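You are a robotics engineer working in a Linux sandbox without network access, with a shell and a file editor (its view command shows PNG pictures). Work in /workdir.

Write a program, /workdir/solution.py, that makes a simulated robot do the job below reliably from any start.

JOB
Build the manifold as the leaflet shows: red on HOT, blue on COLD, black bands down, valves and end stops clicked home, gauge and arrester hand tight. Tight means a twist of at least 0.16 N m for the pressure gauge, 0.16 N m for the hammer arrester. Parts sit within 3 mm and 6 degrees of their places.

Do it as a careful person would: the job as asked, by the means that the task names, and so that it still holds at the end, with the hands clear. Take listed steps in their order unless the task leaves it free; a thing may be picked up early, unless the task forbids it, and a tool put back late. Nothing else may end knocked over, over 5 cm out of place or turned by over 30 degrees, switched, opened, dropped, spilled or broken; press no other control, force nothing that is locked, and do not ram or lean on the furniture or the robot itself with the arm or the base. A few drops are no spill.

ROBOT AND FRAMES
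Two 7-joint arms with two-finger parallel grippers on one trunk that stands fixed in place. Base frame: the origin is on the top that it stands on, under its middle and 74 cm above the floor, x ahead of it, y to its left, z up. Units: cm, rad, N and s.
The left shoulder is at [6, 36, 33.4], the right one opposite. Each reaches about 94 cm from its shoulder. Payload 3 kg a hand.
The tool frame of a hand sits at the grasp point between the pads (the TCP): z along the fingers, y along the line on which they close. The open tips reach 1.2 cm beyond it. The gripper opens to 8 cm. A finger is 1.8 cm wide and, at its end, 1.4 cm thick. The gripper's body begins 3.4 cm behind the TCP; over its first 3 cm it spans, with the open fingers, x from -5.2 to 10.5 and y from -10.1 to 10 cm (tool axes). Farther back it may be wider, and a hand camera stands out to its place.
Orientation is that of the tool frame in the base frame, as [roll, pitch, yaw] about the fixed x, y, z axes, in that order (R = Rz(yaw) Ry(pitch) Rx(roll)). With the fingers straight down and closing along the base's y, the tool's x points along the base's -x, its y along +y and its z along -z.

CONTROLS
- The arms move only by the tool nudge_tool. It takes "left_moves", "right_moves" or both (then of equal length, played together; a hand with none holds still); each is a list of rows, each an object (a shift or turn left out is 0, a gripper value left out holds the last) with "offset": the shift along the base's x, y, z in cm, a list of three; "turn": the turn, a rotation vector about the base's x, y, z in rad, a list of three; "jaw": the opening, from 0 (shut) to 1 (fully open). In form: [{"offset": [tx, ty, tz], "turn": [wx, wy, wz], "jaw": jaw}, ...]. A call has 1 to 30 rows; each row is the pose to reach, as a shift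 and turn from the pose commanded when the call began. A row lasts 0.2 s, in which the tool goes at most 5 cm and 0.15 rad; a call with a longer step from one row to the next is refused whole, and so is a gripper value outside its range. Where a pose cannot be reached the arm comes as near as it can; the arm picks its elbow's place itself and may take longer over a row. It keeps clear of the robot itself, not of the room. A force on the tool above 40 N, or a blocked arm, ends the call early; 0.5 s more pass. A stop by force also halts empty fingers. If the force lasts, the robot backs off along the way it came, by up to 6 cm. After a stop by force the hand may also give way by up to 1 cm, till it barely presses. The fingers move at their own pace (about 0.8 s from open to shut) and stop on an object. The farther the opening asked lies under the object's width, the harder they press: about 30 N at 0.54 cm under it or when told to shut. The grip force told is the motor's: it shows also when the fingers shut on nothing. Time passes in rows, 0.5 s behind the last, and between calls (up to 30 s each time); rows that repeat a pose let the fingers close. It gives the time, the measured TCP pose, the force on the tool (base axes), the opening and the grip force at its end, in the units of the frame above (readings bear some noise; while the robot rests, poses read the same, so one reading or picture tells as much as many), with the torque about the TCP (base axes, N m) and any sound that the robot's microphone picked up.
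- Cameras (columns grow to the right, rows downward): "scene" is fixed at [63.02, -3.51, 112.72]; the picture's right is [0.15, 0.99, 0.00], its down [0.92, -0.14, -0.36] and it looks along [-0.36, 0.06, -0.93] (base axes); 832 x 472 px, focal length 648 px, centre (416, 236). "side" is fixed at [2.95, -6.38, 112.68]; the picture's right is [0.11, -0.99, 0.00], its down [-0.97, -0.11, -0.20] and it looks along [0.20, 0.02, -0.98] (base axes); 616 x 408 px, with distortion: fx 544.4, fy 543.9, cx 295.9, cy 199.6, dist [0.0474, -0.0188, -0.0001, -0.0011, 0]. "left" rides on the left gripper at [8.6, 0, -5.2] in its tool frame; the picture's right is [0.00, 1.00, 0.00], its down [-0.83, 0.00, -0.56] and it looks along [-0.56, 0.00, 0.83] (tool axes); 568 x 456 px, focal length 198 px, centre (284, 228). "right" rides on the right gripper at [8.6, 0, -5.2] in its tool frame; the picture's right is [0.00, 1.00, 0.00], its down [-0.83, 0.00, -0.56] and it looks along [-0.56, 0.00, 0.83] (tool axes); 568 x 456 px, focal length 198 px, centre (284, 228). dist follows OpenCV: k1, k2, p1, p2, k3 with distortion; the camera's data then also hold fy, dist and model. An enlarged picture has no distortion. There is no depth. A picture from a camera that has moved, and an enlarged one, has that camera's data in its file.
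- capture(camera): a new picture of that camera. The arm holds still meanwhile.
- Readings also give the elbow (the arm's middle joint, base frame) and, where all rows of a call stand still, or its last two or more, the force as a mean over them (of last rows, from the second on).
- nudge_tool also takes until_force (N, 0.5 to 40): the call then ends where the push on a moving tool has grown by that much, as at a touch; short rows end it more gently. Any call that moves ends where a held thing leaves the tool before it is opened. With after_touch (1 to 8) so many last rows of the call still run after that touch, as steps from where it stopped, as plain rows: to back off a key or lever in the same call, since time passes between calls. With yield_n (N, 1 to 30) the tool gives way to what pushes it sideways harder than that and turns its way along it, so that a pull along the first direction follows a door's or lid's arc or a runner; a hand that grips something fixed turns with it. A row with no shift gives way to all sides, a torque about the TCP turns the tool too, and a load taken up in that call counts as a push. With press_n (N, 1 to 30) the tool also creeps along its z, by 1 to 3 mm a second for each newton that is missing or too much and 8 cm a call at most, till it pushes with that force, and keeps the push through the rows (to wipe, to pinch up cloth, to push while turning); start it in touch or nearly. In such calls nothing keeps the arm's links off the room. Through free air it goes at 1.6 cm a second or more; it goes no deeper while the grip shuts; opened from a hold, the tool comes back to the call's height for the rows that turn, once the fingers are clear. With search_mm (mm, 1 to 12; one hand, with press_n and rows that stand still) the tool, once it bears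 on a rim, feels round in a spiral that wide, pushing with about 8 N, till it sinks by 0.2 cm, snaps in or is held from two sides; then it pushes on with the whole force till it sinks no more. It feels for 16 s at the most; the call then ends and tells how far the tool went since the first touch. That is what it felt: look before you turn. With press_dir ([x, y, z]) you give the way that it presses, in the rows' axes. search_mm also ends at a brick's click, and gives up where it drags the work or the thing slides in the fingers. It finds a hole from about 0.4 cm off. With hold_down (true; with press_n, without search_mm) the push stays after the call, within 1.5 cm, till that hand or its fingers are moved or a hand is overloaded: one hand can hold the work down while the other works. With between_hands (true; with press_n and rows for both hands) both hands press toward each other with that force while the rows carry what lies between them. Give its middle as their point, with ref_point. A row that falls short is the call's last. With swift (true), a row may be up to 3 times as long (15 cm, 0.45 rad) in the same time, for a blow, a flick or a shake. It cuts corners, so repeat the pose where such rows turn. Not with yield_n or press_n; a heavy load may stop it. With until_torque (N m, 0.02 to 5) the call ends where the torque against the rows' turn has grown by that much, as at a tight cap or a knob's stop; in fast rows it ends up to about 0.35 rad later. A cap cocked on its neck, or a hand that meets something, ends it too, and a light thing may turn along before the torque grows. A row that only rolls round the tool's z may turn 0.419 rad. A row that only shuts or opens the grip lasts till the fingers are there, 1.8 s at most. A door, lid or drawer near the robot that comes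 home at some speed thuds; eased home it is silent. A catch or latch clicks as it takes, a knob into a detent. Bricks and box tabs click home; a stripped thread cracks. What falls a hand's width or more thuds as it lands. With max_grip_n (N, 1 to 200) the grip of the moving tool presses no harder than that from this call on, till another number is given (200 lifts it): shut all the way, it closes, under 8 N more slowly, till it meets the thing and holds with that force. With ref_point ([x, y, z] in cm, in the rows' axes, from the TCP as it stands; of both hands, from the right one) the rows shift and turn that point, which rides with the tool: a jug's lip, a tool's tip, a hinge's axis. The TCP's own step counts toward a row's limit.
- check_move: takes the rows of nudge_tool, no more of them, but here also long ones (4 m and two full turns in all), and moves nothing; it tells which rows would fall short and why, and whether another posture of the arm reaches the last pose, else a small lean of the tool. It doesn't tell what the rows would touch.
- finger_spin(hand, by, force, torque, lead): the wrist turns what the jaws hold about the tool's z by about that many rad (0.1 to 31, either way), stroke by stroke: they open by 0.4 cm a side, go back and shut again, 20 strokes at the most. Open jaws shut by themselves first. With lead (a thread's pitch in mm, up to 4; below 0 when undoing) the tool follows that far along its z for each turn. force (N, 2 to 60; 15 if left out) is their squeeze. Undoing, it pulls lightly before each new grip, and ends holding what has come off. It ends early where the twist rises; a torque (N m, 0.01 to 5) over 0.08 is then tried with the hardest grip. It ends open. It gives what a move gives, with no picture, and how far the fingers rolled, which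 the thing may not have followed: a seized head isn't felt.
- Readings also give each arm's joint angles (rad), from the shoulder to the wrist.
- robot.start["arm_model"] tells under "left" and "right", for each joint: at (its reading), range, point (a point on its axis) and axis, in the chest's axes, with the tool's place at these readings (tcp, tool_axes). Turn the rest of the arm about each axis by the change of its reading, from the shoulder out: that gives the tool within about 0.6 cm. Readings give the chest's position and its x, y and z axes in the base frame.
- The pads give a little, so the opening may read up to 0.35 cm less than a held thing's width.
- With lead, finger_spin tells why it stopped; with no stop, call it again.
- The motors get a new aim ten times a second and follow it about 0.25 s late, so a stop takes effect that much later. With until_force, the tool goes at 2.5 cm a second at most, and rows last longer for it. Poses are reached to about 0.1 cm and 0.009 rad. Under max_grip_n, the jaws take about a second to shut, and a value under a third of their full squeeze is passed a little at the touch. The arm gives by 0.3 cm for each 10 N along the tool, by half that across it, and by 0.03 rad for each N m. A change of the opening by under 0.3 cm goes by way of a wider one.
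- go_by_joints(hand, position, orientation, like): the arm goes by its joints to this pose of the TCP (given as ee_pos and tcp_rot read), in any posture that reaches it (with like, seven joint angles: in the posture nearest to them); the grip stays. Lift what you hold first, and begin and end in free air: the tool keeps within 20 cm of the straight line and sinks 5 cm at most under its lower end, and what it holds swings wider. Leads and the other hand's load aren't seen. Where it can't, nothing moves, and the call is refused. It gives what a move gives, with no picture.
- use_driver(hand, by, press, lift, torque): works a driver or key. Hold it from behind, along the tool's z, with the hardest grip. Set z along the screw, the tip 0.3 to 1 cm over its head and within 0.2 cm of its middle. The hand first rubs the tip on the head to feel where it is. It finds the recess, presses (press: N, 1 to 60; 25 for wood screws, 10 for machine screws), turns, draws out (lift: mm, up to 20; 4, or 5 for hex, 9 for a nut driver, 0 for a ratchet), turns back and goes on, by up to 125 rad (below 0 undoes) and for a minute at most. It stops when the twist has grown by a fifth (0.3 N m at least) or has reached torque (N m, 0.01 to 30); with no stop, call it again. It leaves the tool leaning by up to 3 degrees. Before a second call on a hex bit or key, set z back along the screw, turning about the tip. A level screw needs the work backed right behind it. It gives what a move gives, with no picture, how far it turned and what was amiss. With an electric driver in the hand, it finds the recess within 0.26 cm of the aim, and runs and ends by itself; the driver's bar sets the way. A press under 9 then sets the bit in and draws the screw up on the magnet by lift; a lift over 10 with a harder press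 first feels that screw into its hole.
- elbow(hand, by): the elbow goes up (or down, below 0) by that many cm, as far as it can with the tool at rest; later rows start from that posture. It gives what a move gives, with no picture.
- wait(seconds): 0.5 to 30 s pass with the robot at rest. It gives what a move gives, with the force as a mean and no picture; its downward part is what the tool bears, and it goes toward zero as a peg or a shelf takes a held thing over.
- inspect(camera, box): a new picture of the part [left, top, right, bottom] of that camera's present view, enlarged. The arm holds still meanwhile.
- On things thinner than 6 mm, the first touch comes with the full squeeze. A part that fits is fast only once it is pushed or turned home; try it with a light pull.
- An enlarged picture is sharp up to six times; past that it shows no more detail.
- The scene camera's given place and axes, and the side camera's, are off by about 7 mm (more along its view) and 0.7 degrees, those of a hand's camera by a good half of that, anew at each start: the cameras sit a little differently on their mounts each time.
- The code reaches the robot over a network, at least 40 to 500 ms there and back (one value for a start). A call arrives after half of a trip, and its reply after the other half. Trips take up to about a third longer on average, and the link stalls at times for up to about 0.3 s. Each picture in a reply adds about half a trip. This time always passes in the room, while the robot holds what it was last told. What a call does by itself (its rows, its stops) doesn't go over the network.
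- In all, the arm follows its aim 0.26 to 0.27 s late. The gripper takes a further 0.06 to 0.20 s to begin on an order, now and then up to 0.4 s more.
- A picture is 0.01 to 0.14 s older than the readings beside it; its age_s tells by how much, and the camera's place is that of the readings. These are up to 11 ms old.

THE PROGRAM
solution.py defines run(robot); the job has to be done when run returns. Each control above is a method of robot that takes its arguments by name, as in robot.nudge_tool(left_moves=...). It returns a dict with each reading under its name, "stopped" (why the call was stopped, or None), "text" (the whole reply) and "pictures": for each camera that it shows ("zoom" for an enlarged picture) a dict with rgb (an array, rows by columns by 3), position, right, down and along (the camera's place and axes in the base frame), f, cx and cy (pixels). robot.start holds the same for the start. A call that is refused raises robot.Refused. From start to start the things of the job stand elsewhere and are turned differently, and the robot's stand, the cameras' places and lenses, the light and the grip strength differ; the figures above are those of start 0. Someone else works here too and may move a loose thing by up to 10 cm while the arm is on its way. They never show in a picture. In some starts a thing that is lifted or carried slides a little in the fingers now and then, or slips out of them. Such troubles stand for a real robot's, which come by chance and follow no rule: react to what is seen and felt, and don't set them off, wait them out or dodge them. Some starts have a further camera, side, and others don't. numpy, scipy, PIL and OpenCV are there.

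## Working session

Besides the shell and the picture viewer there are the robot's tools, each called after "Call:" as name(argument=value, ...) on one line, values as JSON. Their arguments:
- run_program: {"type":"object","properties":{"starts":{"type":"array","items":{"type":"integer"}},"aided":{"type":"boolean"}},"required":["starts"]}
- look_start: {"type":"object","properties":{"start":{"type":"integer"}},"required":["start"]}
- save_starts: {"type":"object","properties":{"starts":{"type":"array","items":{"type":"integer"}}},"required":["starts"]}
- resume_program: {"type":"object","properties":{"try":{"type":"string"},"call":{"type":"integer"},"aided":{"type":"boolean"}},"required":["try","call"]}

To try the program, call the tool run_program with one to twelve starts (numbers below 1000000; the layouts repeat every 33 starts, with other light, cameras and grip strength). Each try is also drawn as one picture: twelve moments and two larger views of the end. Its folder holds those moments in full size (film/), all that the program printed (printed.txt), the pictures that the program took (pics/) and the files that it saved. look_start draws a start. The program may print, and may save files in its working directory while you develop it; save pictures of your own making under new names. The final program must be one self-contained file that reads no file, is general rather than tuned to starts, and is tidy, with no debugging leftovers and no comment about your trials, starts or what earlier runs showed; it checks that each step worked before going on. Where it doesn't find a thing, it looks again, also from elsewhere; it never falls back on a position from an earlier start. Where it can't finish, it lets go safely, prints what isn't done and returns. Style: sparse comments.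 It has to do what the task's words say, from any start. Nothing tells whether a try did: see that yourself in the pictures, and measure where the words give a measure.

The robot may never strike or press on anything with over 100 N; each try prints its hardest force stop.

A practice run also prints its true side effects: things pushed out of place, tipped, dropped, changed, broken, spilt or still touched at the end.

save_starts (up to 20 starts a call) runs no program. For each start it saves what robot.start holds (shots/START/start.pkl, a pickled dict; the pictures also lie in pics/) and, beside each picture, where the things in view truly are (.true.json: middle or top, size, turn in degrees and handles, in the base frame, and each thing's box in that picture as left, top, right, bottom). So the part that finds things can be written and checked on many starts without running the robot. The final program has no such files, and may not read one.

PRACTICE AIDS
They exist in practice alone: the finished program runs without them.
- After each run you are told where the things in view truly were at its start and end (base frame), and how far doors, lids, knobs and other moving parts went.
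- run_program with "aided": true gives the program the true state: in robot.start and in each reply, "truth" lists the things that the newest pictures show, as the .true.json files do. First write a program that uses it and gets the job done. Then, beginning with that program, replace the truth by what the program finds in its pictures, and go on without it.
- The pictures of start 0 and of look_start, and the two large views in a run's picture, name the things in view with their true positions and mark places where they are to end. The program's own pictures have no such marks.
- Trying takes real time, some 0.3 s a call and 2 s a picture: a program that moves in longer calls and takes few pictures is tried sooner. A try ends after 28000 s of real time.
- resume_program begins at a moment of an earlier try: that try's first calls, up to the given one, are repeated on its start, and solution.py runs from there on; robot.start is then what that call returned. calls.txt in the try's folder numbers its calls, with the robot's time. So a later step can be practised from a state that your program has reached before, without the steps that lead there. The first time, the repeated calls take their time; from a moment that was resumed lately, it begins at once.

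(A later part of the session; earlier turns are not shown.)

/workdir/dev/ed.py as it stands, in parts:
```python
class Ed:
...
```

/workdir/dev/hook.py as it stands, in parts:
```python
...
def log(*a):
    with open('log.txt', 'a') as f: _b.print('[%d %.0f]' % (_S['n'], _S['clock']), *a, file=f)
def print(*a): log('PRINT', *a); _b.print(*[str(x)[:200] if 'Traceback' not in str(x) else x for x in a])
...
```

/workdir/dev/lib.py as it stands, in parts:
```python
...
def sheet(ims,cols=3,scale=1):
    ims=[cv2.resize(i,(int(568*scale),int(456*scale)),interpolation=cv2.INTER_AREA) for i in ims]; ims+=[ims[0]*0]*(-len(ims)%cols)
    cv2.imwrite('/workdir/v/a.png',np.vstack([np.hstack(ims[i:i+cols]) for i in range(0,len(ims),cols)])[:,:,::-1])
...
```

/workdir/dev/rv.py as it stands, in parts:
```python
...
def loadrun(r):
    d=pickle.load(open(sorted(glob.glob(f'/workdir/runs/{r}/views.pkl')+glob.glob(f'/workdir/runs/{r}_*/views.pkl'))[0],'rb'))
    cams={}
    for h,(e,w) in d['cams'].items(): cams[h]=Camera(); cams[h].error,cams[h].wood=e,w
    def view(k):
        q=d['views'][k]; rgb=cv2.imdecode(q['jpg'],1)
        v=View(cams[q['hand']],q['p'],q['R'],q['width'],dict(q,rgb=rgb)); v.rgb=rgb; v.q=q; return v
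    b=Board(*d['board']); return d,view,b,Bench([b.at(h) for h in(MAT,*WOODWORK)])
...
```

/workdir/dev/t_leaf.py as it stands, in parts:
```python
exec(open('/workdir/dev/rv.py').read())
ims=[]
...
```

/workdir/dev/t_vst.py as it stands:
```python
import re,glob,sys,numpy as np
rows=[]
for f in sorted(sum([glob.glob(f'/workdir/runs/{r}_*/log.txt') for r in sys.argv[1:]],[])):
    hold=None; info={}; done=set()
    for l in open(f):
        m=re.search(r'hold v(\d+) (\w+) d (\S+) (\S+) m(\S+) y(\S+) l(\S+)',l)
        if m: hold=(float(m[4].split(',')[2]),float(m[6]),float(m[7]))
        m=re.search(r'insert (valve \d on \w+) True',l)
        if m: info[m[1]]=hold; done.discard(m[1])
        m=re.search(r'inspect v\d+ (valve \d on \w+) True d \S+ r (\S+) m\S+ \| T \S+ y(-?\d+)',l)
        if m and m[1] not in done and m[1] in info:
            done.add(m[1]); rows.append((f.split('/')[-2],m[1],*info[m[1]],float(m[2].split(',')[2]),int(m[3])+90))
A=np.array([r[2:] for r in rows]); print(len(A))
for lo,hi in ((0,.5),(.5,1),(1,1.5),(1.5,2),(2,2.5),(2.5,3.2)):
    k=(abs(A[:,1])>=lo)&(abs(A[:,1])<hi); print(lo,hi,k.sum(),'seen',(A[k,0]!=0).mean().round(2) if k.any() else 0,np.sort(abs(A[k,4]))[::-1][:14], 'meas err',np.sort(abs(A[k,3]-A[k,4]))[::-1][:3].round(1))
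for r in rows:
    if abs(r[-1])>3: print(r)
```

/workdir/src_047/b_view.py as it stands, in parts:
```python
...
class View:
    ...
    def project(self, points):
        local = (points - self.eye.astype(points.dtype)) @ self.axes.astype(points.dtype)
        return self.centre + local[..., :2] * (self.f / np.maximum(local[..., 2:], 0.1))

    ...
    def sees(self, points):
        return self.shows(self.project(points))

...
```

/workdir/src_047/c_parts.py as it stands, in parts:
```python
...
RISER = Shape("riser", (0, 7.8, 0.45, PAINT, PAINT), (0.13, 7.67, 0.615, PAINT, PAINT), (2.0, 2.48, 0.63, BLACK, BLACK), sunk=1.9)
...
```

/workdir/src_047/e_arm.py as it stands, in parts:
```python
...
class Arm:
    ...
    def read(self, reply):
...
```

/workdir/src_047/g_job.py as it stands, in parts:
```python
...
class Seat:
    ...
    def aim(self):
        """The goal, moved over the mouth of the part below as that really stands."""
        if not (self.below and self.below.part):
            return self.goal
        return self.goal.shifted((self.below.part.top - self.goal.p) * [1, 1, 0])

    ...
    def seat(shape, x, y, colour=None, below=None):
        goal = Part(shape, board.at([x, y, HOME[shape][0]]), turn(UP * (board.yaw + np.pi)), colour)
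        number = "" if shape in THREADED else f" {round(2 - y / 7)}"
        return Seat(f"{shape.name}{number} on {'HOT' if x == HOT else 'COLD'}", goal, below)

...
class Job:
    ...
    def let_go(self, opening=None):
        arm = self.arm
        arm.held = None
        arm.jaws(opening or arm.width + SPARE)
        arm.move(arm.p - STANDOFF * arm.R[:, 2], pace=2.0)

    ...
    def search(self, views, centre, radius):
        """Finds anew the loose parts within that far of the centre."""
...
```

View /workdir/runs/047_start46/film.png

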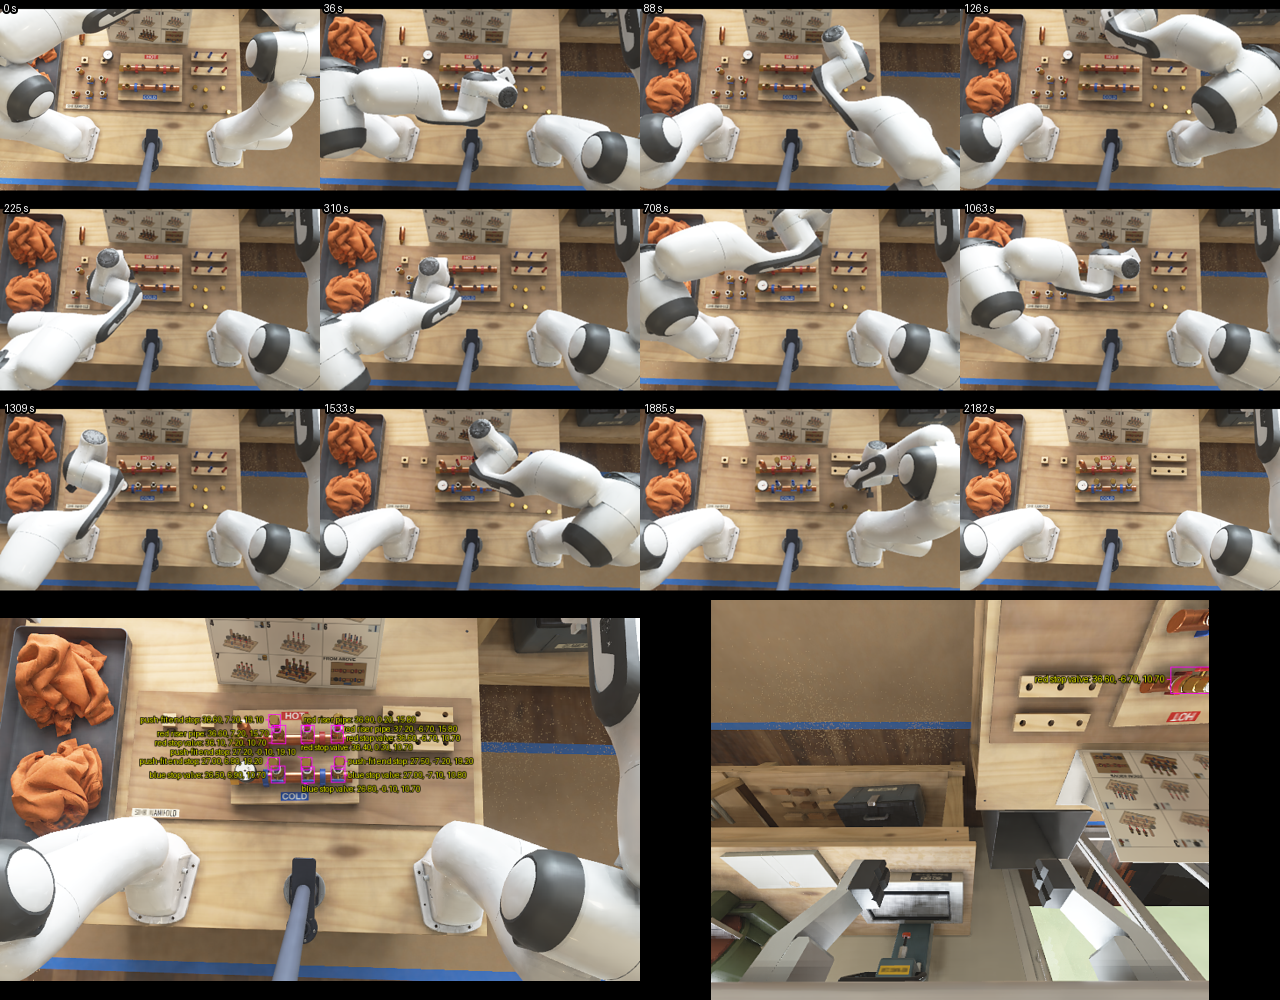

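```bash
cd /workdir; for s in 89 87 33 36 39 45 47 52 51 61 46 53; do echo == $s; grep -n "PRINT\|stopped: stopped.*limit\|heard\|insert.*\(False\|None\)\|press_home\|hold v.* False\|would fall\|fell short" runs/047_start$s/log.txt | grep -v "cannot follow" | cut -c1-190; echo "cannot follow: $(grep -c 'cannot follow' runs/047_start$s/log.txt)"; done; python3 dev/t_vst.py 047
```

```text
== 89
65:[425 858]   press_home True -3.47,-0.24,6.40 0.00,0.00,0.17
68:[432 867] PRINT The left arm keeps its posture: it found no way there; nothing moved
105:[644 1164]   press_home True -0.83,-0.63,10.86 0.03,-0.03,0.07
110:[681 1214]   press_home True -1.68,-0.39,10.06 0.05,-0.00,0.14
116:[723 1272]   press_home True -0.86,-1.58,11.57 -0.03,0.08,0.04
124:[775 1341]   press_home True -0.67,-0.50,11.61 -0.02,-0.01,0.08
130:[814 1392]   press_home True -1.52,-1.30,8.21 -0.05,-0.06,-0.00
136:[851 1440]   press_home True -1.07,-1.90,10.68 0.04,0.03,0.11
174:[1073 1746]   insert end stop 3 on COLD None -12.45,-25.17,-14.93
189:[1145 1836] PRINT The manifold is built.
cannot follow: 0
== 87
75:[636 1338]   press_home True -2.12,-0.18,11.58 -0.07,0.06,-0.03
81:[677 1402]   press_home True -2.30,0.73,9.16 0.11,-0.06,0.04
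87:[721 1463]   press_home True -0.82,-0.16,9.61 0.08,0.02,0.03
95:[773 1536]   press_home True -0.99,-0.98,9.73 0.03,-0.07,0.08
100:[814 1595]   press_home True -1.00,-1.27,10.79 -0.07,-0.00,0.07
106:[848 1644]   press_home True -0.66,-0.93,10.28 0.01,-0.10,0.13
156:[1131 2058] PRINT The manifold is built.
cannot follow: 5
== 33
50:[356 788]   stopped: stopped in row 2 (left hand): the force on the tool passed its limit at 40 N (the readings are from after the stop); the commanded pose is now the mea
84:[589 1077]   press_home True -1.15,-0.36,9.06 0.01,-0.14,0.04
90:[626 1125]   press_home True -1.34,-1.80,9.19 0.08,-0.06,0.04
95:[665 1175]   press_home True -1.18,-1.22,12.65 0.08,-0.05,0.03
103:[715 1234]   press_home True 0.22,-1.04,11.84 -0.01,-0.07,0.11
109:[752 1282]   press_home True -0.03,-1.04,9.97 -0.03,-0.07,0.04
114:[790 1339]   press_home True -0.47,-1.04,9.89 0.03,-0.09,0.17
157:[1054 1683] PRINT The manifold is built.
cannot follow: 0
== 36
9:[133 194]   insert gauge on COLD None 13.75,16.59,-0.77
64:[505 985]   press_home True -1.91,-1.54,0.78 -0.01,-0.01,-0.05
67:[520 1002]   press_home True -1.48,-1.50,0.05 -0.05,-0.01,-0.05
70:[537 1022]   press_home True -5.46,3.71,4.08 -0.12,0.07,-0.00
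90:[623 1139]   insert valve 2 on COLD False 0.00,-0.01,3.32
121:[809 1384]   press_home True -0.62,-1.27,12.19 -0.04,-0.04,-0.02
126:[851 1440]   press_home True -2.93,-2.52,10.82 0.01,-0.09,-0.06
132:[888 1490]   press_home True -1.89,-1.91,10.77 -0.09,0.05,0.02
140:[944 1559]   press_home True -1.08,-1.79,9.67 0.03,-0.03,0.04
145:[985 1612]   press_home True -0.65,-2.36,9.41 -0.05,0.00,0.04
150:[1024 1661]   press_home True -0.28,-0.43,9.66 -0.08,-0.09,0.02
178:[1253 1955]   insert end stop 3 on COLD None -10.32,-23.62,-13.72
201:[1335 2081] PRINT The manifold is built.
cannot follow: 0
== 39
20:[161 254] PRINT The right arm keeps its posture: it found no way there; nothing moved
89:[623 1195]   press_home True -5.50,2.31,4.02 -0.06,0.01,-0.05
97:[681 1277]   press_home True -0.69,-1.04,10.50 0.02,-0.11,0.14
103:[720 1328]   press_home True -1.13,-1.93,10.30 0.06,-0.10,-0.00
110:[753 1388]   press_home True 0.94,0.82,11.43 0.00,-0.10,-0.15
118:[805 1450]   press_home True -0.46,-0.73,12.12 0.08,-0.07,0.11
123:[843 1498]   press_home True 0.42,-0.75,11.08 0.11,-0.18,-0.01
128:[881 1558]   press_home True -0.64,-0.54,10.35 -0.08,-0.12,-0.01
159:[1098 1830] PRINT end stop 3 on COLD: the end stop is not where it was
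171:[1174 1933] PRINT The manifold is built.
cannot follow: 0
== 45
93:[687 1378]   press_home True -0.80,0.18,8.34 -0.02,-0.08,0.02
99:[730 1447]   press_home True -1.31,0.21,11.52 0.06,-0.09,-0.00
104:[770 1513]   press_home True -1.36,-1.62,8.17 -0.02,0.07,0.10
112:[823 1595]   press_home True -0.45,-1.74,9.71 -0.05,0.00,-0.04
117:[860 1654]   press_home True -0.28,-1.97,9.63 -0.03,-0.05,0.03
122:[899 1716]   press_home True -0.50,0.09,10.52 0.04,-0.07,0.07
171:[1165 2137] PRINT The manifold is built.
cannot follow: 3
== 47
12:[152 310] PRINT gauge on COLD: the gauge is not where it was
18:[183 367]   insert gauge on COLD None 9.95,15.16,-2.81
28:[213 430]   insert gauge on COLD None -18.49,-0.52,-1.93
121:[822 1796]   press_home True 0.30,-0.62,11.19 -0.08,-0.08,-0.12
127:[862 1864]   press_home True -2.39,-2.27,11.04 -0.08,-0.02,-0.00
133:[904 1934]   press_home True -1.64,-1.09,8.99 0.01,-0.09,-0.01
141:[953 2018]   press_home True -1.12,-1.58,8.36 0.06,-0.06,0.12
147:[993 2090]   press_home True -0.85,-2.09,12.16 0.07,-0.01,0.05
153:[1030 2152]   press_home True -0.71,-0.70,9.16 -0.13,-0.14,0.10
190:[1299 2616] PRINT The manifold is built.
cannot follow: 0
== 52
41:[302 745] PRINT valve 1 on HOT: the valve slipped out of the fingers
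53:[428 926]   insert valve 3 on HOT None -5.87,33.39,-2.50
61:[458 986] PRINT valve 3 on HOT: the valve is not where it was
74:[552 1109]   press_home True -4.13,-1.03,6.38 -0.00,0.02,-0.01
101:[739 1359]   press_home True -2.24,0.32,7.44 -0.01,0.02,0.06
109:[796 1435]   press_home True -0.16,-1.05,10.35 0.02,-0.04,0.09
115:[837 1493]   press_home True -1.46,-1.60,9.45 0.11,-0.04,0.01
120:[877 1549]   press_home True 0.09,-2.28,9.36 -0.01,-0.06,0.03
128:[931 1622]   press_home True 0.18,-1.25,11.19 -0.04,-0.01,0.07
134:[972 1678]   press_home True -1.27,-0.61,11.68 -0.03,-0.04,0.02
139:[1009 1734]   press_home True -1.20,-1.53,8.67 0.05,-0.08,0.04
158:[1146 1916] PRINT end stop 1 on COLD: the end stop is not where it was
187:[1310 2134] PRINT The manifold is built.
cannot follow: 8
== 51
96:[729 1510]   press_home True -0.50,-1.15,10.70 0.04,-0.04,-0.00
102:[770 1572]   press_home True -0.67,-1.83,11.18 -0.07,-0.06,0.13
108:[812 1635]   press_home True -0.96,-2.15,8.07 -0.03,-0.01,0.22
117:[866 1713]   press_home True 0.57,-1.77,10.94 -0.01,-0.01,0.05
122:[902 1768]   press_home True -0.36,-1.08,12.20 0.03,-0.12,-0.01
128:[940 1825]   press_home True -0.46,-1.92,10.43 -0.01,-0.04,0.13
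152:[1114 2092]   insert end stop 2 on COLD None 0.63,0.45,4.61
153:[1114 2092]   insert end stop 2 on COLD None 0.63,0.45,4.61
167:[1192 2215]   insert end stop 3 on COLD None -12.21,-13.82,-13.88
185:[1271 2346] PRINT The manifold is built.
cannot follow: 0
== 61
23:[190 479] PRINT arrester on HOT: the arrester slipped out of the fingers
85:[625 1322]   press_home True -0.17,-0.37,11.00 0.03,-0.14,0.09
93:[654 1370]   press_home True -1.34,-0.78,8.44 -0.00,-0.09,-0.01
99:[693 1428]   press_home True -1.94,-1.20,11.47 0.02,-0.03,0.11
108:[744 1506]   press_home True -0.89,-1.78,10.78 0.06,-0.02,-0.01
113:[783 1588]   press_home True -0.75,-1.66,9.32 0.06,-0.08,0.11
118:[819 1643]   press_home True -0.54,-0.73,9.93 0.03,-0.10,0.14
145:[1039 1976]   insert end stop 3 on COLD None -11.96,-21.67,-13.90
168:[1133 2115]   press_home True 0.43,-2.40,0.38 0.01,-0.01,0.31
171:[1153 2143]   press_home True -0.08,0.18,0.54 -0.06,-0.03,-0.08
181:[1187 2190] PRINT The manifold is built.
cannot follow: 3
== 46
88:[694 1429]   press_home True -1.24,-1.55,9.79 -0.02,-0.16,-0.02
95:[734 1504]   press_home True -4.65,2.93,11.48 0.07,-0.05,-0.08
103:[769 1555]   press_home True -0.21,-1.80,10.24 -0.01,-0.05,-0.01
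111:[822 1625]   press_home True -0.55,-0.56,9.78 0.01,-0.11,0.04
116:[859 1682]   press_home True -0.80,-1.35,8.29 -0.03,0.02,-0.03
122:[898 1747]   press_home True -1.17,-1.01,10.53 0.04,-0.10,0.10
146:[1077 1990]   press_home True 1.31,-1.49,24.21 0.35,-0.40,0.07
157:[1133 2072]   insert end stop 3 on COLD None -7.12,-30.21,-14.00
172:[1209 2182] PRINT The manifold is built.
cannot follow: 0
== 53
9:[150 220]   stopped: stopped in row 3 (left hand): the force on the tool passed its limit at 40 N (the readings are from after the stop); the commanded pose is now the mea
82:[615 1207]   press_home True 0.04,-1.70,8.49 -0.06,-0.04,0.03
88:[654 1258]   press_home True -0.33,-1.13,11.66 0.05,-0.09,0.09
93:[690 1307]   press_home True -0.14,-1.53,9.74 -0.04,-0.03,-0.04
101:[744 1372]   press_home True -0.90,-1.62,9.17 0.02,-0.04,0.12
107:[786 1426]   press_home True -0.14,-2.50,12.08 0.02,-0.08,-0.02
113:[821 1470]   press_home True -1.25,-2.11,8.18 -0.09,-0.05,0.01
137:[1011 1712]   insert end stop 2 on COLD None 0.18,-0.15,4.79
138:[1011 1712]   insert end stop 2 on COLD None 0.18,-0.15,4.79
159:[1132 1877] PRINT The manifold is built.
cannot follow: 0
72
0 0.5 18 seen 0.89 [4. 3. 2. 2. 2. 1. 1. 1. 1. 1. 1. 0. 0. 0.] meas err [2.  1.4 1.2]
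0.5 1 22 seen 1.0 [3. 2. 2. 2. 2. 1. 1. 1. 1. 1. 1. 1. 1. 0.] meas err [3.6 2.6 2.4]
1 1.5 11 seen 0.82 [2. 2. 2. 2. 1. 1. 1. 1. 0. 0. 0.] meas err [2.5 2.1 1.8]
1.5 2 5 seen 0.2 [1. 1. 1. 1. 0.] meas err [2.4 2.3 0.7]
2 2.5 9 seen 0.33 [50.  4.  4.  2.  1.  1.  1.  0.  0.] meas err [3.2 2.2 1.4]
2.5 3.2 7 seen 0.71 [7. 5. 4. 2. 2. 0. 0.] meas err [3.  1.7 1.6]
('047_start36', 'valve 1 on HOT', -0.0, -2.26, 0.14, 4.47, 4)
('047_start36', 'valve 2 on HOT', -1.77, -0.45, 0.14, -5.0, -4)
('047_start36', 'valve 3 on HOT', 4.42, 2.6, 0.59, 5.62, 5)
('047_start47', 'valve 3 on COLD', -0.0, -2.8, 0.31, 2.37, 4)
('047_start52', 'valve 3 on HOT', -0.0, 2.28, -0.09, -51.37, -50)
('047_start52', 'valve 3 on COLD', 0.05, 2.49, 0.74, 4.42, 4)
('047_start89', 'valve 3 on HOT', -0.02, 2.52, 0.59, 7.42, 7)
```

```bash
cd /workdir; cat > dev/t_crop.py <<'EOF'
exec(open('/workdir/dev/rv.py').read())
# run x,y,z half views...
d,view,b,ground=loadrun(sys.argv[1]); P=np.array(sys.argv[2].split(','),float); half=float(sys.argv[3]); ims=[]
ks=[int(k) for k in sys.argv[4:]]
if len(ks)==2 and ks[1]-ks[0]>1: ks=range(ks[0],ks[1]+1)
for k in ks:
    v=view(k); uv=v.project(P)
    if not v.sees(P[None]).all(): continue
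    s=half*v.f/np.linalg.norm(v.eye-P); M=np.float32([[150/s,0,150-uv[0]*150/s],[0,150/s,150-uv[1]*150/s]])
    im=cv2.warpAffine(v.rgb,M,(300,300),flags=cv2.INTER_CUBIC); cv2.putText(im,'%d n%d'%(k,v.q['n']),(5,20),0,.6,(255,255,0),2); cv2.circle(im,(150,150),2,(0,255,0),-1); ims.append(im)
sheet(ims[:12],4,1.0)
EOF
python3 dev/t_crop.py 047_start47 42.4,25.5,3.5 7 0 30
```

```text
(no output)
```

View /workdir/v/a.png

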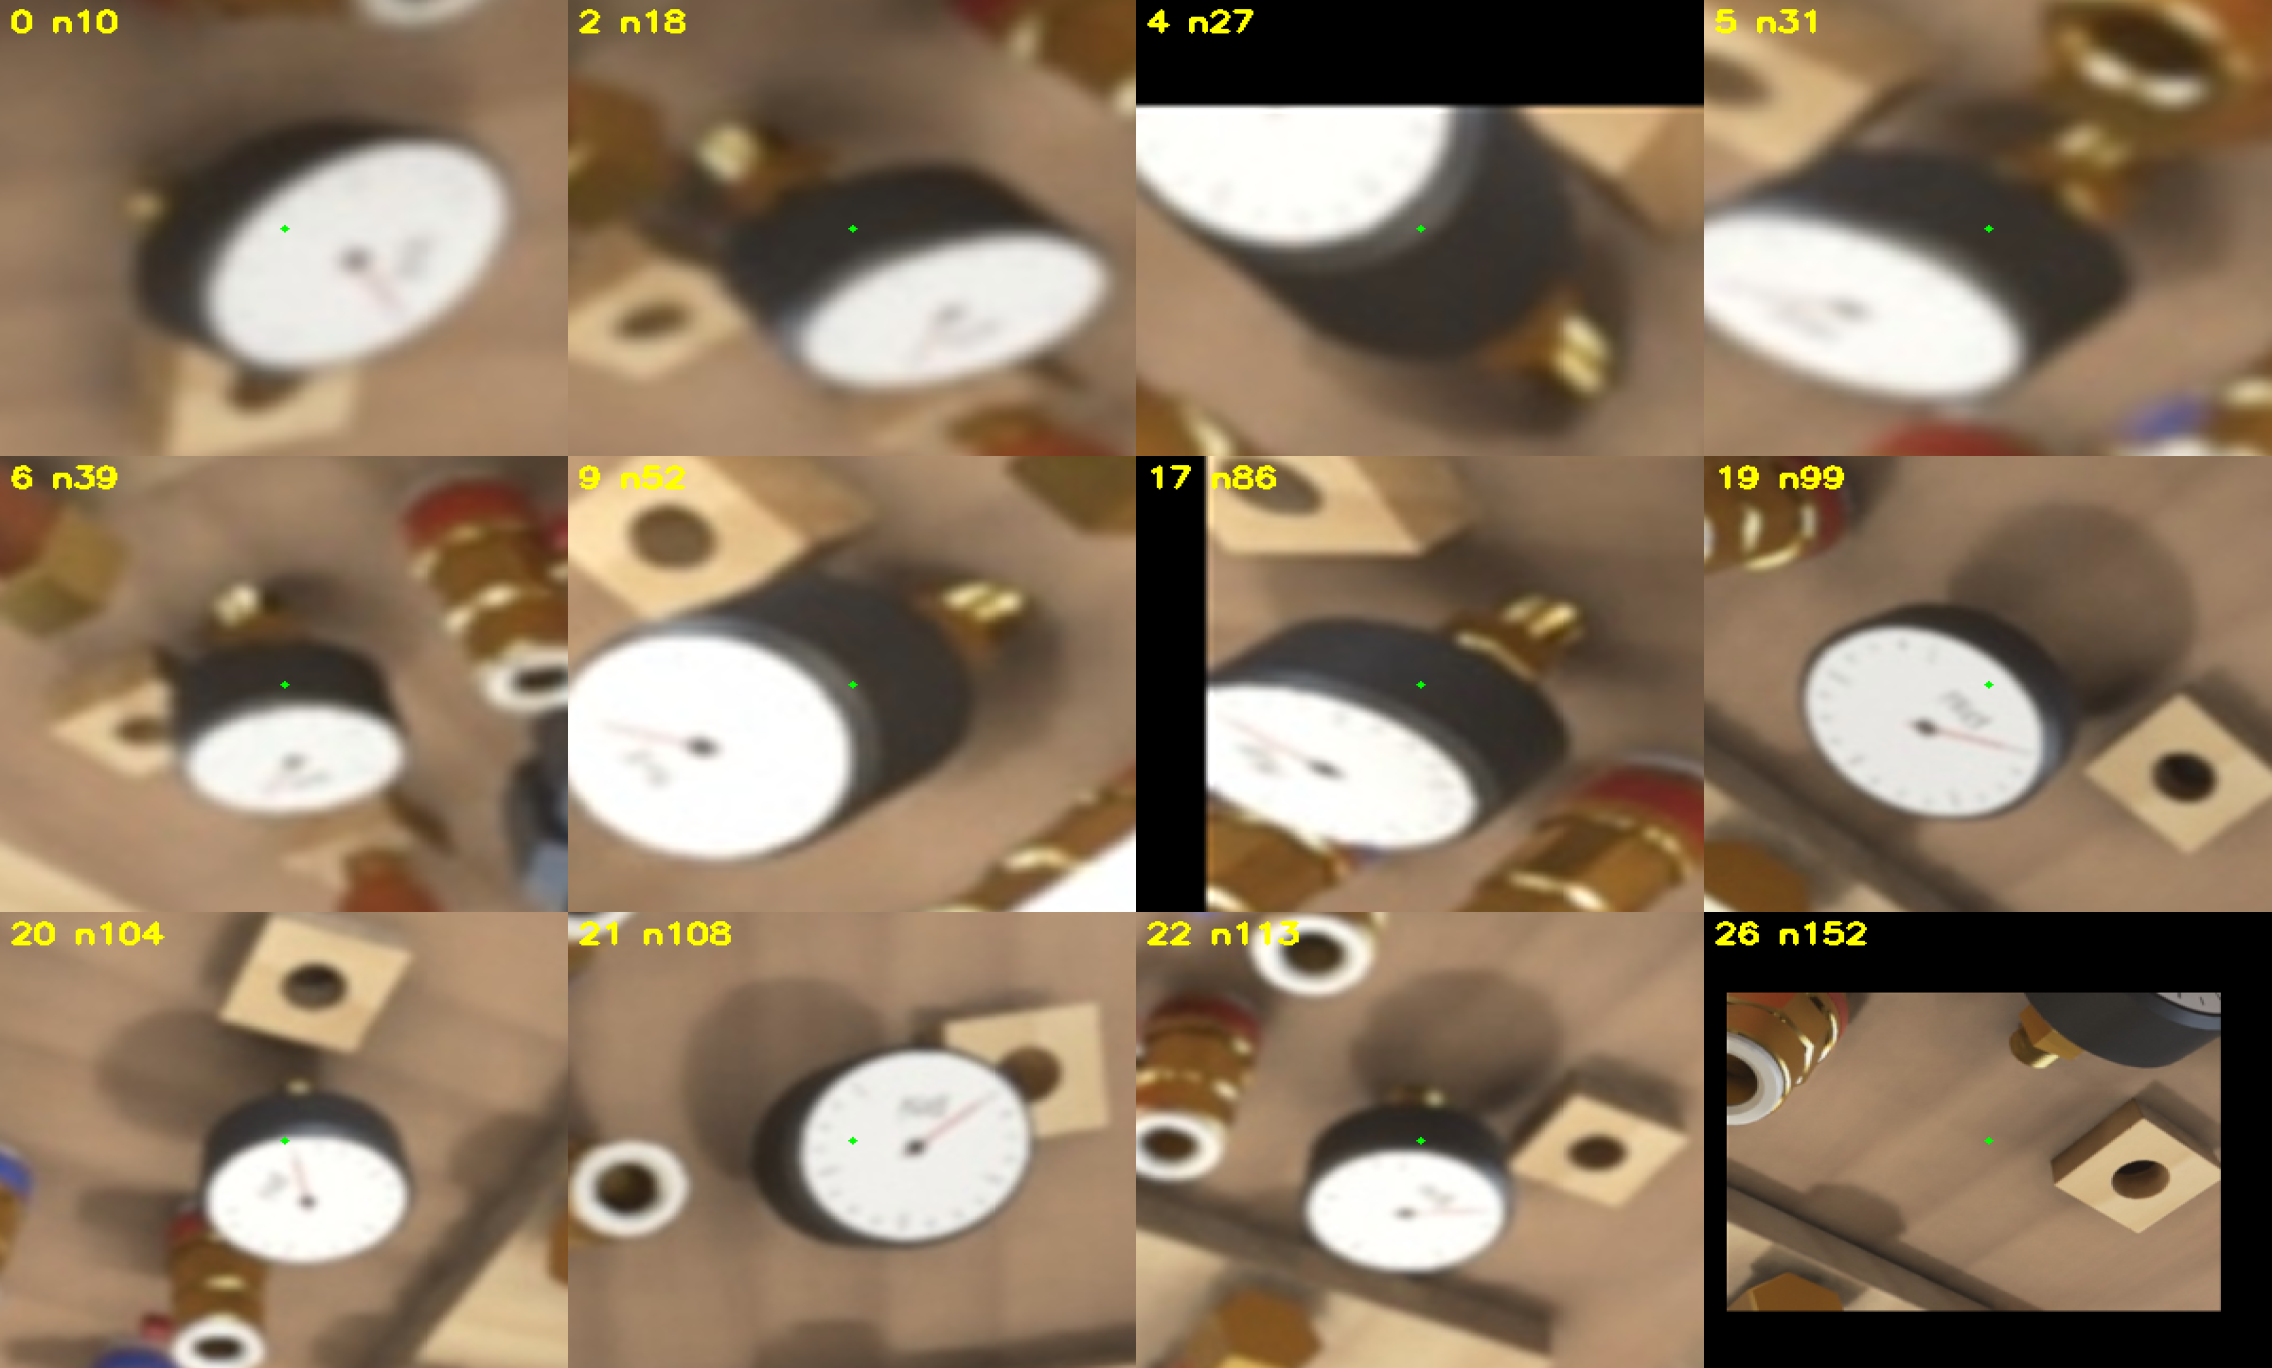

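```bash
cd /workdir; sed -n 140,172p runs/047_start46/log.txt | grep -v joints | cut -c1-170; echo; sed -n 143,181p runs/047_start61/log.txt | grep -v joints| cut -c1-170; echo; sed -n 84,96p runs/047_start36/log.txt | cut -c1-170; echo; sed -n 148,158p runs/047_start51/log.txt | cut -c1-170
```

```text
[1024 1918] GRASP right end(19.12,-25.49,0.90 m0.80) y0.52 l0.75 cost 4.1 open 3.5
[1034 1934]   held end(-1.24,0.00,1.21 ax 0.69,-0.00,-0.72 m0.91) w 2.21
[1041 1942]   hold v109 True d -0.21,0.01,-0.24 0.01,-10.15,0.01 m0.95 y1.14 l0.76
[1048 1950]   hold v110 True d -0.00,0.00,-0.00 0.00,-0.27,0.00 m1.00 y-0.52 l0.93
[1056 1962]   touch 26.97,6.79,19.73 F -0.76,-0.79,0.28
[1077 1990]   press_home True 1.31,-1.49,24.21 0.35,-0.40,0.07
[1077 1990]   insert end stop 1 on COLD True 0.35,-0.40,0.07
[1077 1990]   insert end stop 1 on COLD True 0.35,-0.40,0.07
[1080 1993] GRASP right end(19.93,-18.98,0.90 m0.79) y0.79 l0.45 cost 4.1 open 3.5
[1091 2011]   held end(-0.75,0.00,1.95 ax 0.44,0.00,-0.90 m0.98) w 2.19
[1098 2019]   hold v113 True d -0.10,0.00,0.03 -0.01,-1.69,-0.00 m0.91 y1.84 l0.46
[1115 2044]   insert end stop 2 on COLD True -0.09,0.13,-0.15
[1122 2055] GRASP right end(17.06,-37.00,0.90 m0.79) y-0.09 l1.00 cost 13.2 open 3.5
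[1132 2070]   held end(-1.55,-0.00,1.70 ax 0.84,0.00,-0.54 m0.95) w 2.18
[1133 2072]   insert end stop 3 on COLD None -7.12,-30.21,-14.00
[1133 2072] set_down
[1140 2080]   hold v116 True d -0.01,0.01,0.00 0.00,0.06,0.01 m1.00 y-1.05 l1.00
[1148 2092]   touch 26.57,-34.02,0.85 F -0.22,-0.34,0.05
[1150 2095]   put end(26.50,-34.01,0.90 m0.95) y-1.04 l1.00
[1151 2095] GRASP right end(26.50,-34.01,0.90 m0.95) y0.61 l0.60 cost 2.3 open 3.5
[1163 2113]   held end(-0.95,0.00,1.42 ax 0.57,-0.00,-0.82 m0.99) w 2.22
[1171 2122]   hold v119 True d -0.10,0.01,0.06 -0.00,-1.43,-0.00 m0.95 y0.88 l0.61
[1189 2148]   insert end stop 3 on COLD True 0.18,0.09,0.06
[1206 2176] inspect v122 end stop 1 on HOT True d 0.07,-0.09,-0.10 r 0.81,-0.98,-0.00 m0.92 | T -0.00,-0.11,0.00 y-50 t0
[1206 2176] inspect v122 end stop 2 on HOT True d 0.13,-0.17,-0.21 r -0.79,-1.19,-0.00 m0.82
[1206 2176] inspect v122 end stop 3 on HOT True d 0.09,-0.07,-0.20 r -1.80,0.57,0.01 m0.82
[1206 2176] inspect v122 end stop 1 on COLD True d -0.02,0.00,-0.03 r 1.11,1.19,-0.00 m0.91 | T -0.01,-0.04,0.10 y45 t0
[1206 2176] inspect v122 end stop 2 on COLD True d -0.04,-0.07,0.00 r -0.22,1.45,0.00 m0.83 | T -0.08,-0.04,0.00 y-95 t0
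[1206 2176] inspect v122 end stop 3 on COLD True d 0.03,-0.19,0.12 r -0.99,0.55,-0.00 m0.75 | T -0.05,-0.15,0.10 y-88 t0
[1209 2182] PRINT The manifold is built.

[1027 1955] GRASP right end(19.87,-32.60,1.18 ax -1.00,-0.02,-0.07 m0.68) y0.02 l0.85 cost 33.2 open 8.0
[1038 1974]   held end(-1.54,-0.00,0.05 ax 0.62,0.00,0.78 m0.91) w 2.18
[1039 1976]   insert end stop 3 on COLD None -11.96,-21.67,-13.90
[1039 1976] set_down
[1040 1976]   cannot follow right 31.52,-13.78,27.00 y2.36 l0.90 roll 0.54 ["row 4, 5, 6, 7 (row 4: the arm would meet the robot's body; short by 23.0 cm and 0.0 rad; ano
[1041 1976]   cannot follow right 31.52,-13.78,27.00 y2.36 l0.90 roll 0.54 ["row 4, 5, 6, 7 (row 4: the arm would meet the robot's body; short by 23.0 cm and 0.0 rad; ano
[1042 1976]   cannot follow right 31.52,-13.78,27.00 y2.36 l0.90 roll 0.54 ["row 4, 5, 6, 7 (row 4: the arm would meet the robot's body; short by 23.0 cm and 0.0 rad; ano
[1049 1986]   hold v110 True d -0.05,0.00,0.02 -0.01,-0.06,0.01 m0.97 y-1.05 l0.90
[1052 1992]   touch 28.07,-31.10,1.93 F 0.48,0.84,0.96
[1055 1996]   put end(28.15,-31.09,2.05 ax -0.50,0.87,-0.00 m0.91) y-1.04 l0.90
[1056 1996] GRASP right end(28.15,-31.09,2.05 ax -0.50,0.87,-0.00 m0.91) y2.09 l0.90 cost 8.0 open 3.5
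[1062 2008]   confirm v111 0.07,0.01,-0.20 m0.95
[1068 2019]   held end(0.50,0.00,1.40 ax -0.62,0.00,-0.78 m0.89) w 2.19
[1075 2028]   hold v113 True d -0.25,0.00,0.02 -0.00,-8.26,0.00 m0.62 y2.04 l-0.67
[1101 2068]   insert end stop 3 on COLD True -0.08,0.22,-0.01
[1117 2090] inspect v116 end stop 1 on HOT True d 0.06,-0.08,-0.05 r 1.15,-1.31,-0.00 m0.76
[1117 2090] inspect v116 end stop 2 on HOT True d 0.00,-0.09,0.19 r -0.41,-0.24,0.00 m0.80
[1117 2090] inspect v116 end stop 3 on HOT True d 0.05,-0.02,0.03 r -0.34,-0.78,0.00 m0.81 | T 0.06,-0.02,0.10 y-51 t0
[1117 2090] inspect v116 end stop 1 on COLD True d -0.04,0.03,-0.14 r 1.14,1.13,-0.00 m0.71 | T 0.02,-0.01,0.00 y96 t0
[1117 2090] inspect v116 end stop 2 on COLD True d 0.25,-0.05,0.30 r -0.57,0.06,-0.00 m0.72 | T 0.04,-0.11,0.10 y87 t0
[1117 2090] inspect v116 end stop 3 on COLD True d 0.19,-0.19,-0.06 r 0.89,0.33,0.00 m0.70 | T 0.16,-0.21,0.00 y72 t2
[1118 2090] GRASP right end(32.91,-1.46,18.15 m0.72) y1.75 l0.01 cost 0.0 open 3.5
[1123 2098]   confirm v117 -0.10,-0.30,0.00 m0.77
[1129 2109]   held end(-0.18,0.00,1.47 ax 0.00,-0.00,-1.00 m0.75) w 2.22
[1133 2115]   press_home True 0.43,-2.40,0.38 0.01,-0.01,0.31
[1136 2119] GRASP right end(32.92,-8.56,17.79 m0.70) y1.57 l-0.02 cost 0.0 open 3.5
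[1146 2133]   held end(-0.00,0.00,1.46 ax -0.00,-0.00,-1.00 m0.93) w 2.18
[1153 2143]   press_home True -0.08,0.18,0.54 -0.06,-0.03,-0.08
[1183 2182] inspect v126 end stop 2 on COLD True d 0.02,0.14,0.17 r -0.55,0.61,0.00 m0.87 | T 0.04,0.19,0.10 y85 t1
[1183 2182] inspect v126 end stop 1 on HOT True d 0.00,-0.12,-0.08 r 0.15,-0.50,-0.00 m0.75
[1183 2182] inspect v126 end stop 2 on HOT True d -0.00,-0.10,-0.09 r 0.23,-1.26,-0.00 m0.76
[1183 2182] inspect v126 end stop 3 on HOT True d 0.03,-0.05,0.28 r -0.51,0.04,0.00 m0.78 | T -0.04,-0.02,0.10 y-51 t0
[1183 2182] inspect v126 end stop 1 on COLD True d -0.05,-0.08,-0.14 r -0.15,1.49,-0.01 m0.72 | T 0.02,-0.01,0.00 y96 t0
[1183 2182] inspect v126 end stop 2 on COLD True d 0.02,0.14,0.17 r -0.55,0.61,0.00 m0.87 | T 0.04,0.19,0.10 y85 t1
[1183 2182] inspect v126 end stop 3 on COLD True d -0.01,-0.18,-0.05 r -0.27,-0.45,0.00 m0.75 | T -0.04,-0.11,0.00 y73 t1
[1186 2188]   unwind right 0.28,-0.54,-0.50,2.24,-0.26,1.39,-0.11
[1187 2190]    -> -0.36,-0.46,0.01,2.25,0.01,1.35,-0.35
[1187 2190] PRINT The manifold is built.

[603 1113]   joints left -2.24,0.87,2.27,2.21,-0.63,1.58,0.24 44.92,49.97,44.47 y0.00 l-0.00 roll 0.44
[603 1113]   unwind left -2.24,0.87,2.27,2.21,-0.63,1.58,0.24
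[604 1118]    -> -0.37,-0.46,0.02,2.25,0.01,1.35,-0.35
[605 1118] GRASP left bval(28.97,24.98,0.90 m0.71) y-1.05 l0.45 cost 1.9 open 3.7
[615 1132]   held bval(-2.50,-0.00,4.96 ax 0.44,0.00,-0.90 m0.87) w 2.37
[623 1139]   hold v73 True d -0.99,0.01,1.39 -0.22,-4.69,0.29 m0.65 y-1.03 l0.46
[623 1139]   insert valve 2 on COLD False 0.00,-0.01,3.32
[623 1139] set_down
[629 1150]   hold v74 True d 0.03,-0.00,-0.09 -0.28,-0.55,0.43 m0.65 y-1.31 l0.54
[636 1162]   touch 37.47,25.93,-0.75 F 0.11,-1.43,2.05
[639 1166]   put bval(37.48,26.01,0.90 m0.65) y-1.30 l0.54
[655 1187]   track -0.05,0.01,0.00 -0.0004
[655 1187] inspect v77 gauge on COLD True d 0.03,-0.02,-0.07 r -0.18,-0.17,0.05 m0.97

[1094 2062]   insert end stop 1 on COLD True -0.05,0.12,0.03
[1097 2066] GRASP right end(22.49,-33.50,0.90 m0.82) y0.52 l0.75 cost 3.3 open 3.5
[1107 2083]   held end(-1.16,0.00,1.29 ax 0.68,0.00,-0.73 m0.94) w 2.16
[1114 2092]   hold v121 True d -0.69,0.00,-0.29 0.00,-16.61,0.00 m1.00 y0.85 l0.75
[1114 2092]   insert end stop 2 on COLD None 0.63,0.45,4.61
[1114 2092]   insert end stop 2 on COLD None 0.63,0.45,4.61
[1114 2092] set_down
[1121 2103]   hold v122 True d 0.15,-0.00,-0.09 -0.00,-0.60,-0.00 m1.00 y-1.05 l0.93
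[1129 2117]   touch 26.55,-24.05,0.85 F 0.18,1.64,0.18
[1132 2122]   put end(26.54,-24.00,0.90 m1.00) y-1.05 l0.94
[1133 2122] GRASP right end(26.54,-24.00,0.90 m1.00) y0.96 l0.45 cost 1.8 open 3.5
```

```bash
cd /workdir; python3 - <<'EOF'
import re,glob,numpy as np
n=0; offs=[]; 
for f in sorted(glob.glob('/workdir/runs/0[34][1357]_*/log.txt')):
    L=[l for l in open(f) if 'joints' not in l]; last={}
    for i,l in enumerate(L):
        if re.search(r'insert (end stop|valve).* True',l):
            n+=1
            if 'press_home' in L[i-1]: print(f.split('/')[-2],L[i-1].strip(),l.strip())
        m=re.search(r'inspect v\d+ ((?:riser|end stop) \d on \w+) True d (\S+) r (\S+) m(\S+) \| T (\S+) y\S+ t(\d+)',l)
        if m: last[m[1]]=(np.array(m[2].split(','),float),np.array(m[5].split(','),float),int(m[6]))
    if f.split('/')[-2][:3] in('045','047'):
        for k,(d,T,t) in last.items(): offs.append((k[0]=='e',np.hypot(*T[:2]),np.hypot(*(T-d)[:2]),T[2],d[2]-T[2],t))
O=np.array(offs); print(n)
for e in (0,1): print(e,(O[:,0]==e).sum(),np.percentile(O[O[:,0]==e,1:],[0,50,90,97,100],axis=0).round(2).T)
EOF
```

```text
047_start46 [1077 1990]   press_home True 1.31,-1.49,24.21 0.35,-0.40,0.07 [1077 1990]   insert end stop 1 on COLD True 0.35,-0.40,0.07
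668
0 144 [[ 0.    0.08  0.13  0.16  0.18]
 [ 0.    0.05  0.09  0.11  0.14]
 [ 0.05  0.05  0.15  0.15  0.15]
 [-0.18 -0.05  0.04  0.1   0.15]
 [ 0.    0.    1.    1.    1.  ]]
1 92 [[ 0.    0.09  0.16  0.19  0.19]
 [ 0.    0.06  0.11  0.16  0.18]
 [ 0.    0.    0.1   0.1   0.1 ]
 [-0.31 -0.05  0.12  0.17  0.24]
 [ 0.    0.    1.    1.    1.  ]]
```

```bash
cd /workdir; cat > /tmp/e.py <<'EOF'
exec(open('/workdir/dev/ed.py').read())
e=Ed('g_')
e('''            seat.part, seat.fast = seat.aim(), True
            self.let_go()
''','''            pushed_twice, seat.part = seat.part is not None, seat.aim()
            self.let_go()
            seat.fast = "snap" in self.arm.heard or pushed_twice or seat.goal.shape is RISER
''')
EOF
python3 /tmp/e.py; cat src/a_head.py src/b_view.py
```

```text
"""Builds the push-fit sink manifold with two arms, guided by the hand cameras. Units: cm, rad, N."""
from contextlib import suppress
from dataclasses import dataclass, replace
from functools import cache, cached_property
from heapq import merge
from itertools import islice, product

import cv2
import numpy as np
from scipy import ndimage as ndi
from scipy.optimize import least_squares
from scipy.spatial.transform import Rotation as Rot

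UP = np.array([0.0, 0.0, 1.0])


def unit(v):
    v = np.asarray(v, float)
    return v / (np.linalg.norm(v, axis=-1, keepdims=True) + 1e-12)


def turn(vector):
    return Rot.from_rotvec(vector).as_matrix()


def rotvec(matrix):
    return Rot.from_matrix(matrix).as_rotvec()


def wrap(angle):
    return (angle + np.pi) % (2 * np.pi) - np.pi


def heading(angle):
    return np.stack([np.cos(angle), np.sin(angle), np.zeros_like(angle, float)], -1)


def bearing(v):
    return np.arctan2(v[..., 1], v[..., 0])


def frame(z, x):
    """Axes with the given z, and x as near the given one as it can be."""
    z = unit(z)
    y = unit(np.cross(z, x))
    return np.stack([np.cross(y, z), y, z], -1)


def swing(a, b):
    """The shortest turn from one direction to another."""
    return turn(unit(np.cross(a, b)) * np.arctan2(np.linalg.norm(np.cross(a, b)), a @ b))


def every(*values):
    """All combinations, as one array for each argument."""
    return [axis.ravel() for axis in np.meshgrid(*values, indexing="ij")]


def box(low, high, grow=0.0):
    return np.array(list(product(*zip(np.subtract(low, grow), np.add(high, grow)))))


def tool(yaw, lean=0.0):
    """Fingers down, the camera looking towards yaw; a positive lean lifts the camera."""
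    return turn(np.multiply.outer(yaw, UP)) @ np.diag([-1.0, 1.0, -1.0]) @ turn(np.multiply.outer(lean, [0, 1, 0]))


# ---------------------------------------------------------------- pictures

LENS_PLACE = np.array([8.6, 0.0, -5.15])
LENS_AXES = frame([-0.563, 0.0, 0.8265], [0.0, 1.0, 0.0])
BRASS, COPPER, RED, BLUE, WHITE, BLACK, PAINT, BORE, WOOD = range(9)


def ramp(x, low, high):
    return np.clip((x - low) / (high - low), 0, 1)


def chroma(rgb):
    log = np.log(np.float32(rgb) + 12)
    return log[..., :2] - log[..., 1:]


def hand_boxes(width, grow=0.0):
    """The gripper in its tool frame: the fingers, the palm, and then what lies behind the camera."""
    half = width / 2
    finger = [box([-0.9, half, -0.8], [0.9, half + 1.4, 1.2], grow), box([-1.05, half, -3.6], [1.05, half + 2.6, -0.8], grow)]
    return [*finger, *(piece * [1, -1, 1] for piece in finger), box([-2.0, -10.3, -5.5], [2.0, 10.3, -3.5], grow),
            box([-3.1, -10.3, -12], [3.1, 10.3, -5.5], grow), box([-3.6, -1.6, -8.5], [10.8, 1.6, -3.4], grow),
            box([-5.3, -1.6, -8.5], [-3.6, 1.6, -4.45], grow), box([-4.0, -9.5, -17], [4.0, 9.5, -12], grow),
            box([-4.5, -4.5, -26], [4.5, 4.5, -12], grow)]


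class Camera:
    """A hand camera: the error of its mount and the colour that it gives bare wood."""

    def __init__(self):
        self.error = np.zeros(6)
        self.wood = np.zeros(2)

    def place(self, p, R, error=None):
        error = self.error if error is None else error
        return p + R @ (LENS_PLACE + LENS_AXES @ error[:3]), R @ LENS_AXES @ turn(error[3:])


class View:
    def __init__(self, camera, p, R, width, picture):
        self.camera, self.p, self.R = camera, p, R
        self.f, self.centre = float(picture["f"]), np.float32([picture["cx"], picture["cy"]])
        self.rgb = cv2.GaussianBlur(np.ascontiguousarray(picture["rgb"], np.uint8), (0, 0), 0.6)
        self.settle()
        self.blind = self.cover([p + hull @ R.T for hull in hand_boxes(width, 0.12)[:5]])

    def settle(self):
        self.eye, self.axes = self.camera.place(self.p, self.R)

    @cached_property
    def light(self):
        """How bright wood is in this picture."""
        pixels = self.rgb[::6, ::6].reshape(-1, 3)
        off = np.linalg.norm(chroma(pixels) - self.camera.wood, axis=1)
        return float(np.median(pixels[off <= max(0.12, np.quantile(off, 0.05)), 1]))

    def materials(self, rgb):
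        """How far each pixel looks like brass, copper, red, blue, white, black, or none of them."""
        a, b = np.moveaxis(chroma(rgb) - np.float32(self.camera.wood), -1, 0)
        light = np.log((np.float32(rgb[..., 1]) + 12) / (self.light + 12))
        red, blue = ramp(a - 2 * np.maximum(b, 0), 0.25, 0.45), ramp(-b, 0.27, 0.42)
        brass = ramp(b, 0.1, 0.27) * ramp(b - a, -0.05, 0.1)
        copper = ramp(a, 0.13, 0.25) * ramp(a - b, -0.05, 0.08) * (1 - red)
        white = ramp(-a - b, 0.1, 0.24) * ramp(light, -0.25, 0.1) * (1 - blue)
        black = ramp(-light - 1.2 * (a + b), 0.4, 0.8) * ramp(-light, 0.1, 0.3) * (1 - blue)
        classes = [brass, copper, red, blue, white, black]
        return np.stack(classes + [np.maximum(1 - sum(classes), 0)], -1)

    def project(self, points):
        local = (points - self.eye.astype(points.dtype)) @ self.axes.astype(points.dtype)
        return self.centre + local[..., :2] * (self.f / np.maximum(local[..., 2:], 0.1))

    def onto(self, uv, z):
        """Where the line of sight through a pixel comes down to that height."""
        ray = self.axes @ np.r_[uv - self.centre, self.f]
        return self.eye + ray * (z - self.eye[2]) / ray[2]

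    def trust(self, points):
        """High where the view is sharp and steep enough to tell what stands there."""
        offset = self.eye - points
        distance = np.linalg.norm(offset, axis=-1)
        return np.minimum(self.f / distance / 10, 1) ** 2 * ramp(offset[..., 2] / distance, 0.2, 0.6)

    def sees(self, points):
        return self.shows(self.project(points))

    def cells(self, uv):
        return uv[..., 0].astype(int).clip(0, self.rgb.shape[1] - 1), uv[..., 1].astype(int).clip(0, self.rgb.shape[0] - 1)

    def shows(self, uv):
        """Inside the picture and clear of the hand itself."""
        u, v = self.cells(uv)
        return (u > 0) & (v > 0) & (u < self.rgb.shape[1] - 1) & (v < self.rgb.shape[0] - 1) & ~self.blind[v, u]

    def cover(self, hulls):
        mask = np.zeros(self.rgb.shape[:2], np.uint8)
        for hull in hulls:
            if ((hull - self.eye) @ self.axes[:, 2]).min() > 0.5:
                cv2.fillConvexPoly(mask, cv2.convexHull(np.rint(self.project(hull) - 0.5).astype(np.int32)), 1)
        return mask > 0

    def pixels(self, points):
        return sample(self.rgb, self.project(points))

    def colours(self, points):
        return self.materials(self.pixels(points)) * self.sees(points)[..., None]


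def sample(image, uv):
    flat = (uv.reshape(-1, 2) - 0.5).astype(np.float32)
    count = len(flat)
    flat = np.resize(flat, (count // 500 + 1, 500, 2))
    out = cv2.remap(image, flat, None, cv2.INTER_LINEAR, borderMode=cv2.BORDER_REPLICATE)
    return np.float32(out.reshape(flat.size // 2, -1)[:count]).reshape(uv.shape[:-1] + image.shape[2:])


def plane(low, high, step, z):
    x, y = np.meshgrid(np.arange(low[0], high[0], step), np.arange(low[1], high[1], step), indexing="ij")
    return np.stack([x, y, np.full_like(x, z)], -1)


def ring(inner, outer, step):
    x = np.arange(-int(outer / step), int(outer / step) + 1) * step
    r = np.hypot(*np.meshgrid(x, x))
    kernel = ((r >= inner) & (r <= outer)).astype(np.float32)
    return kernel / kernel.sum()
```

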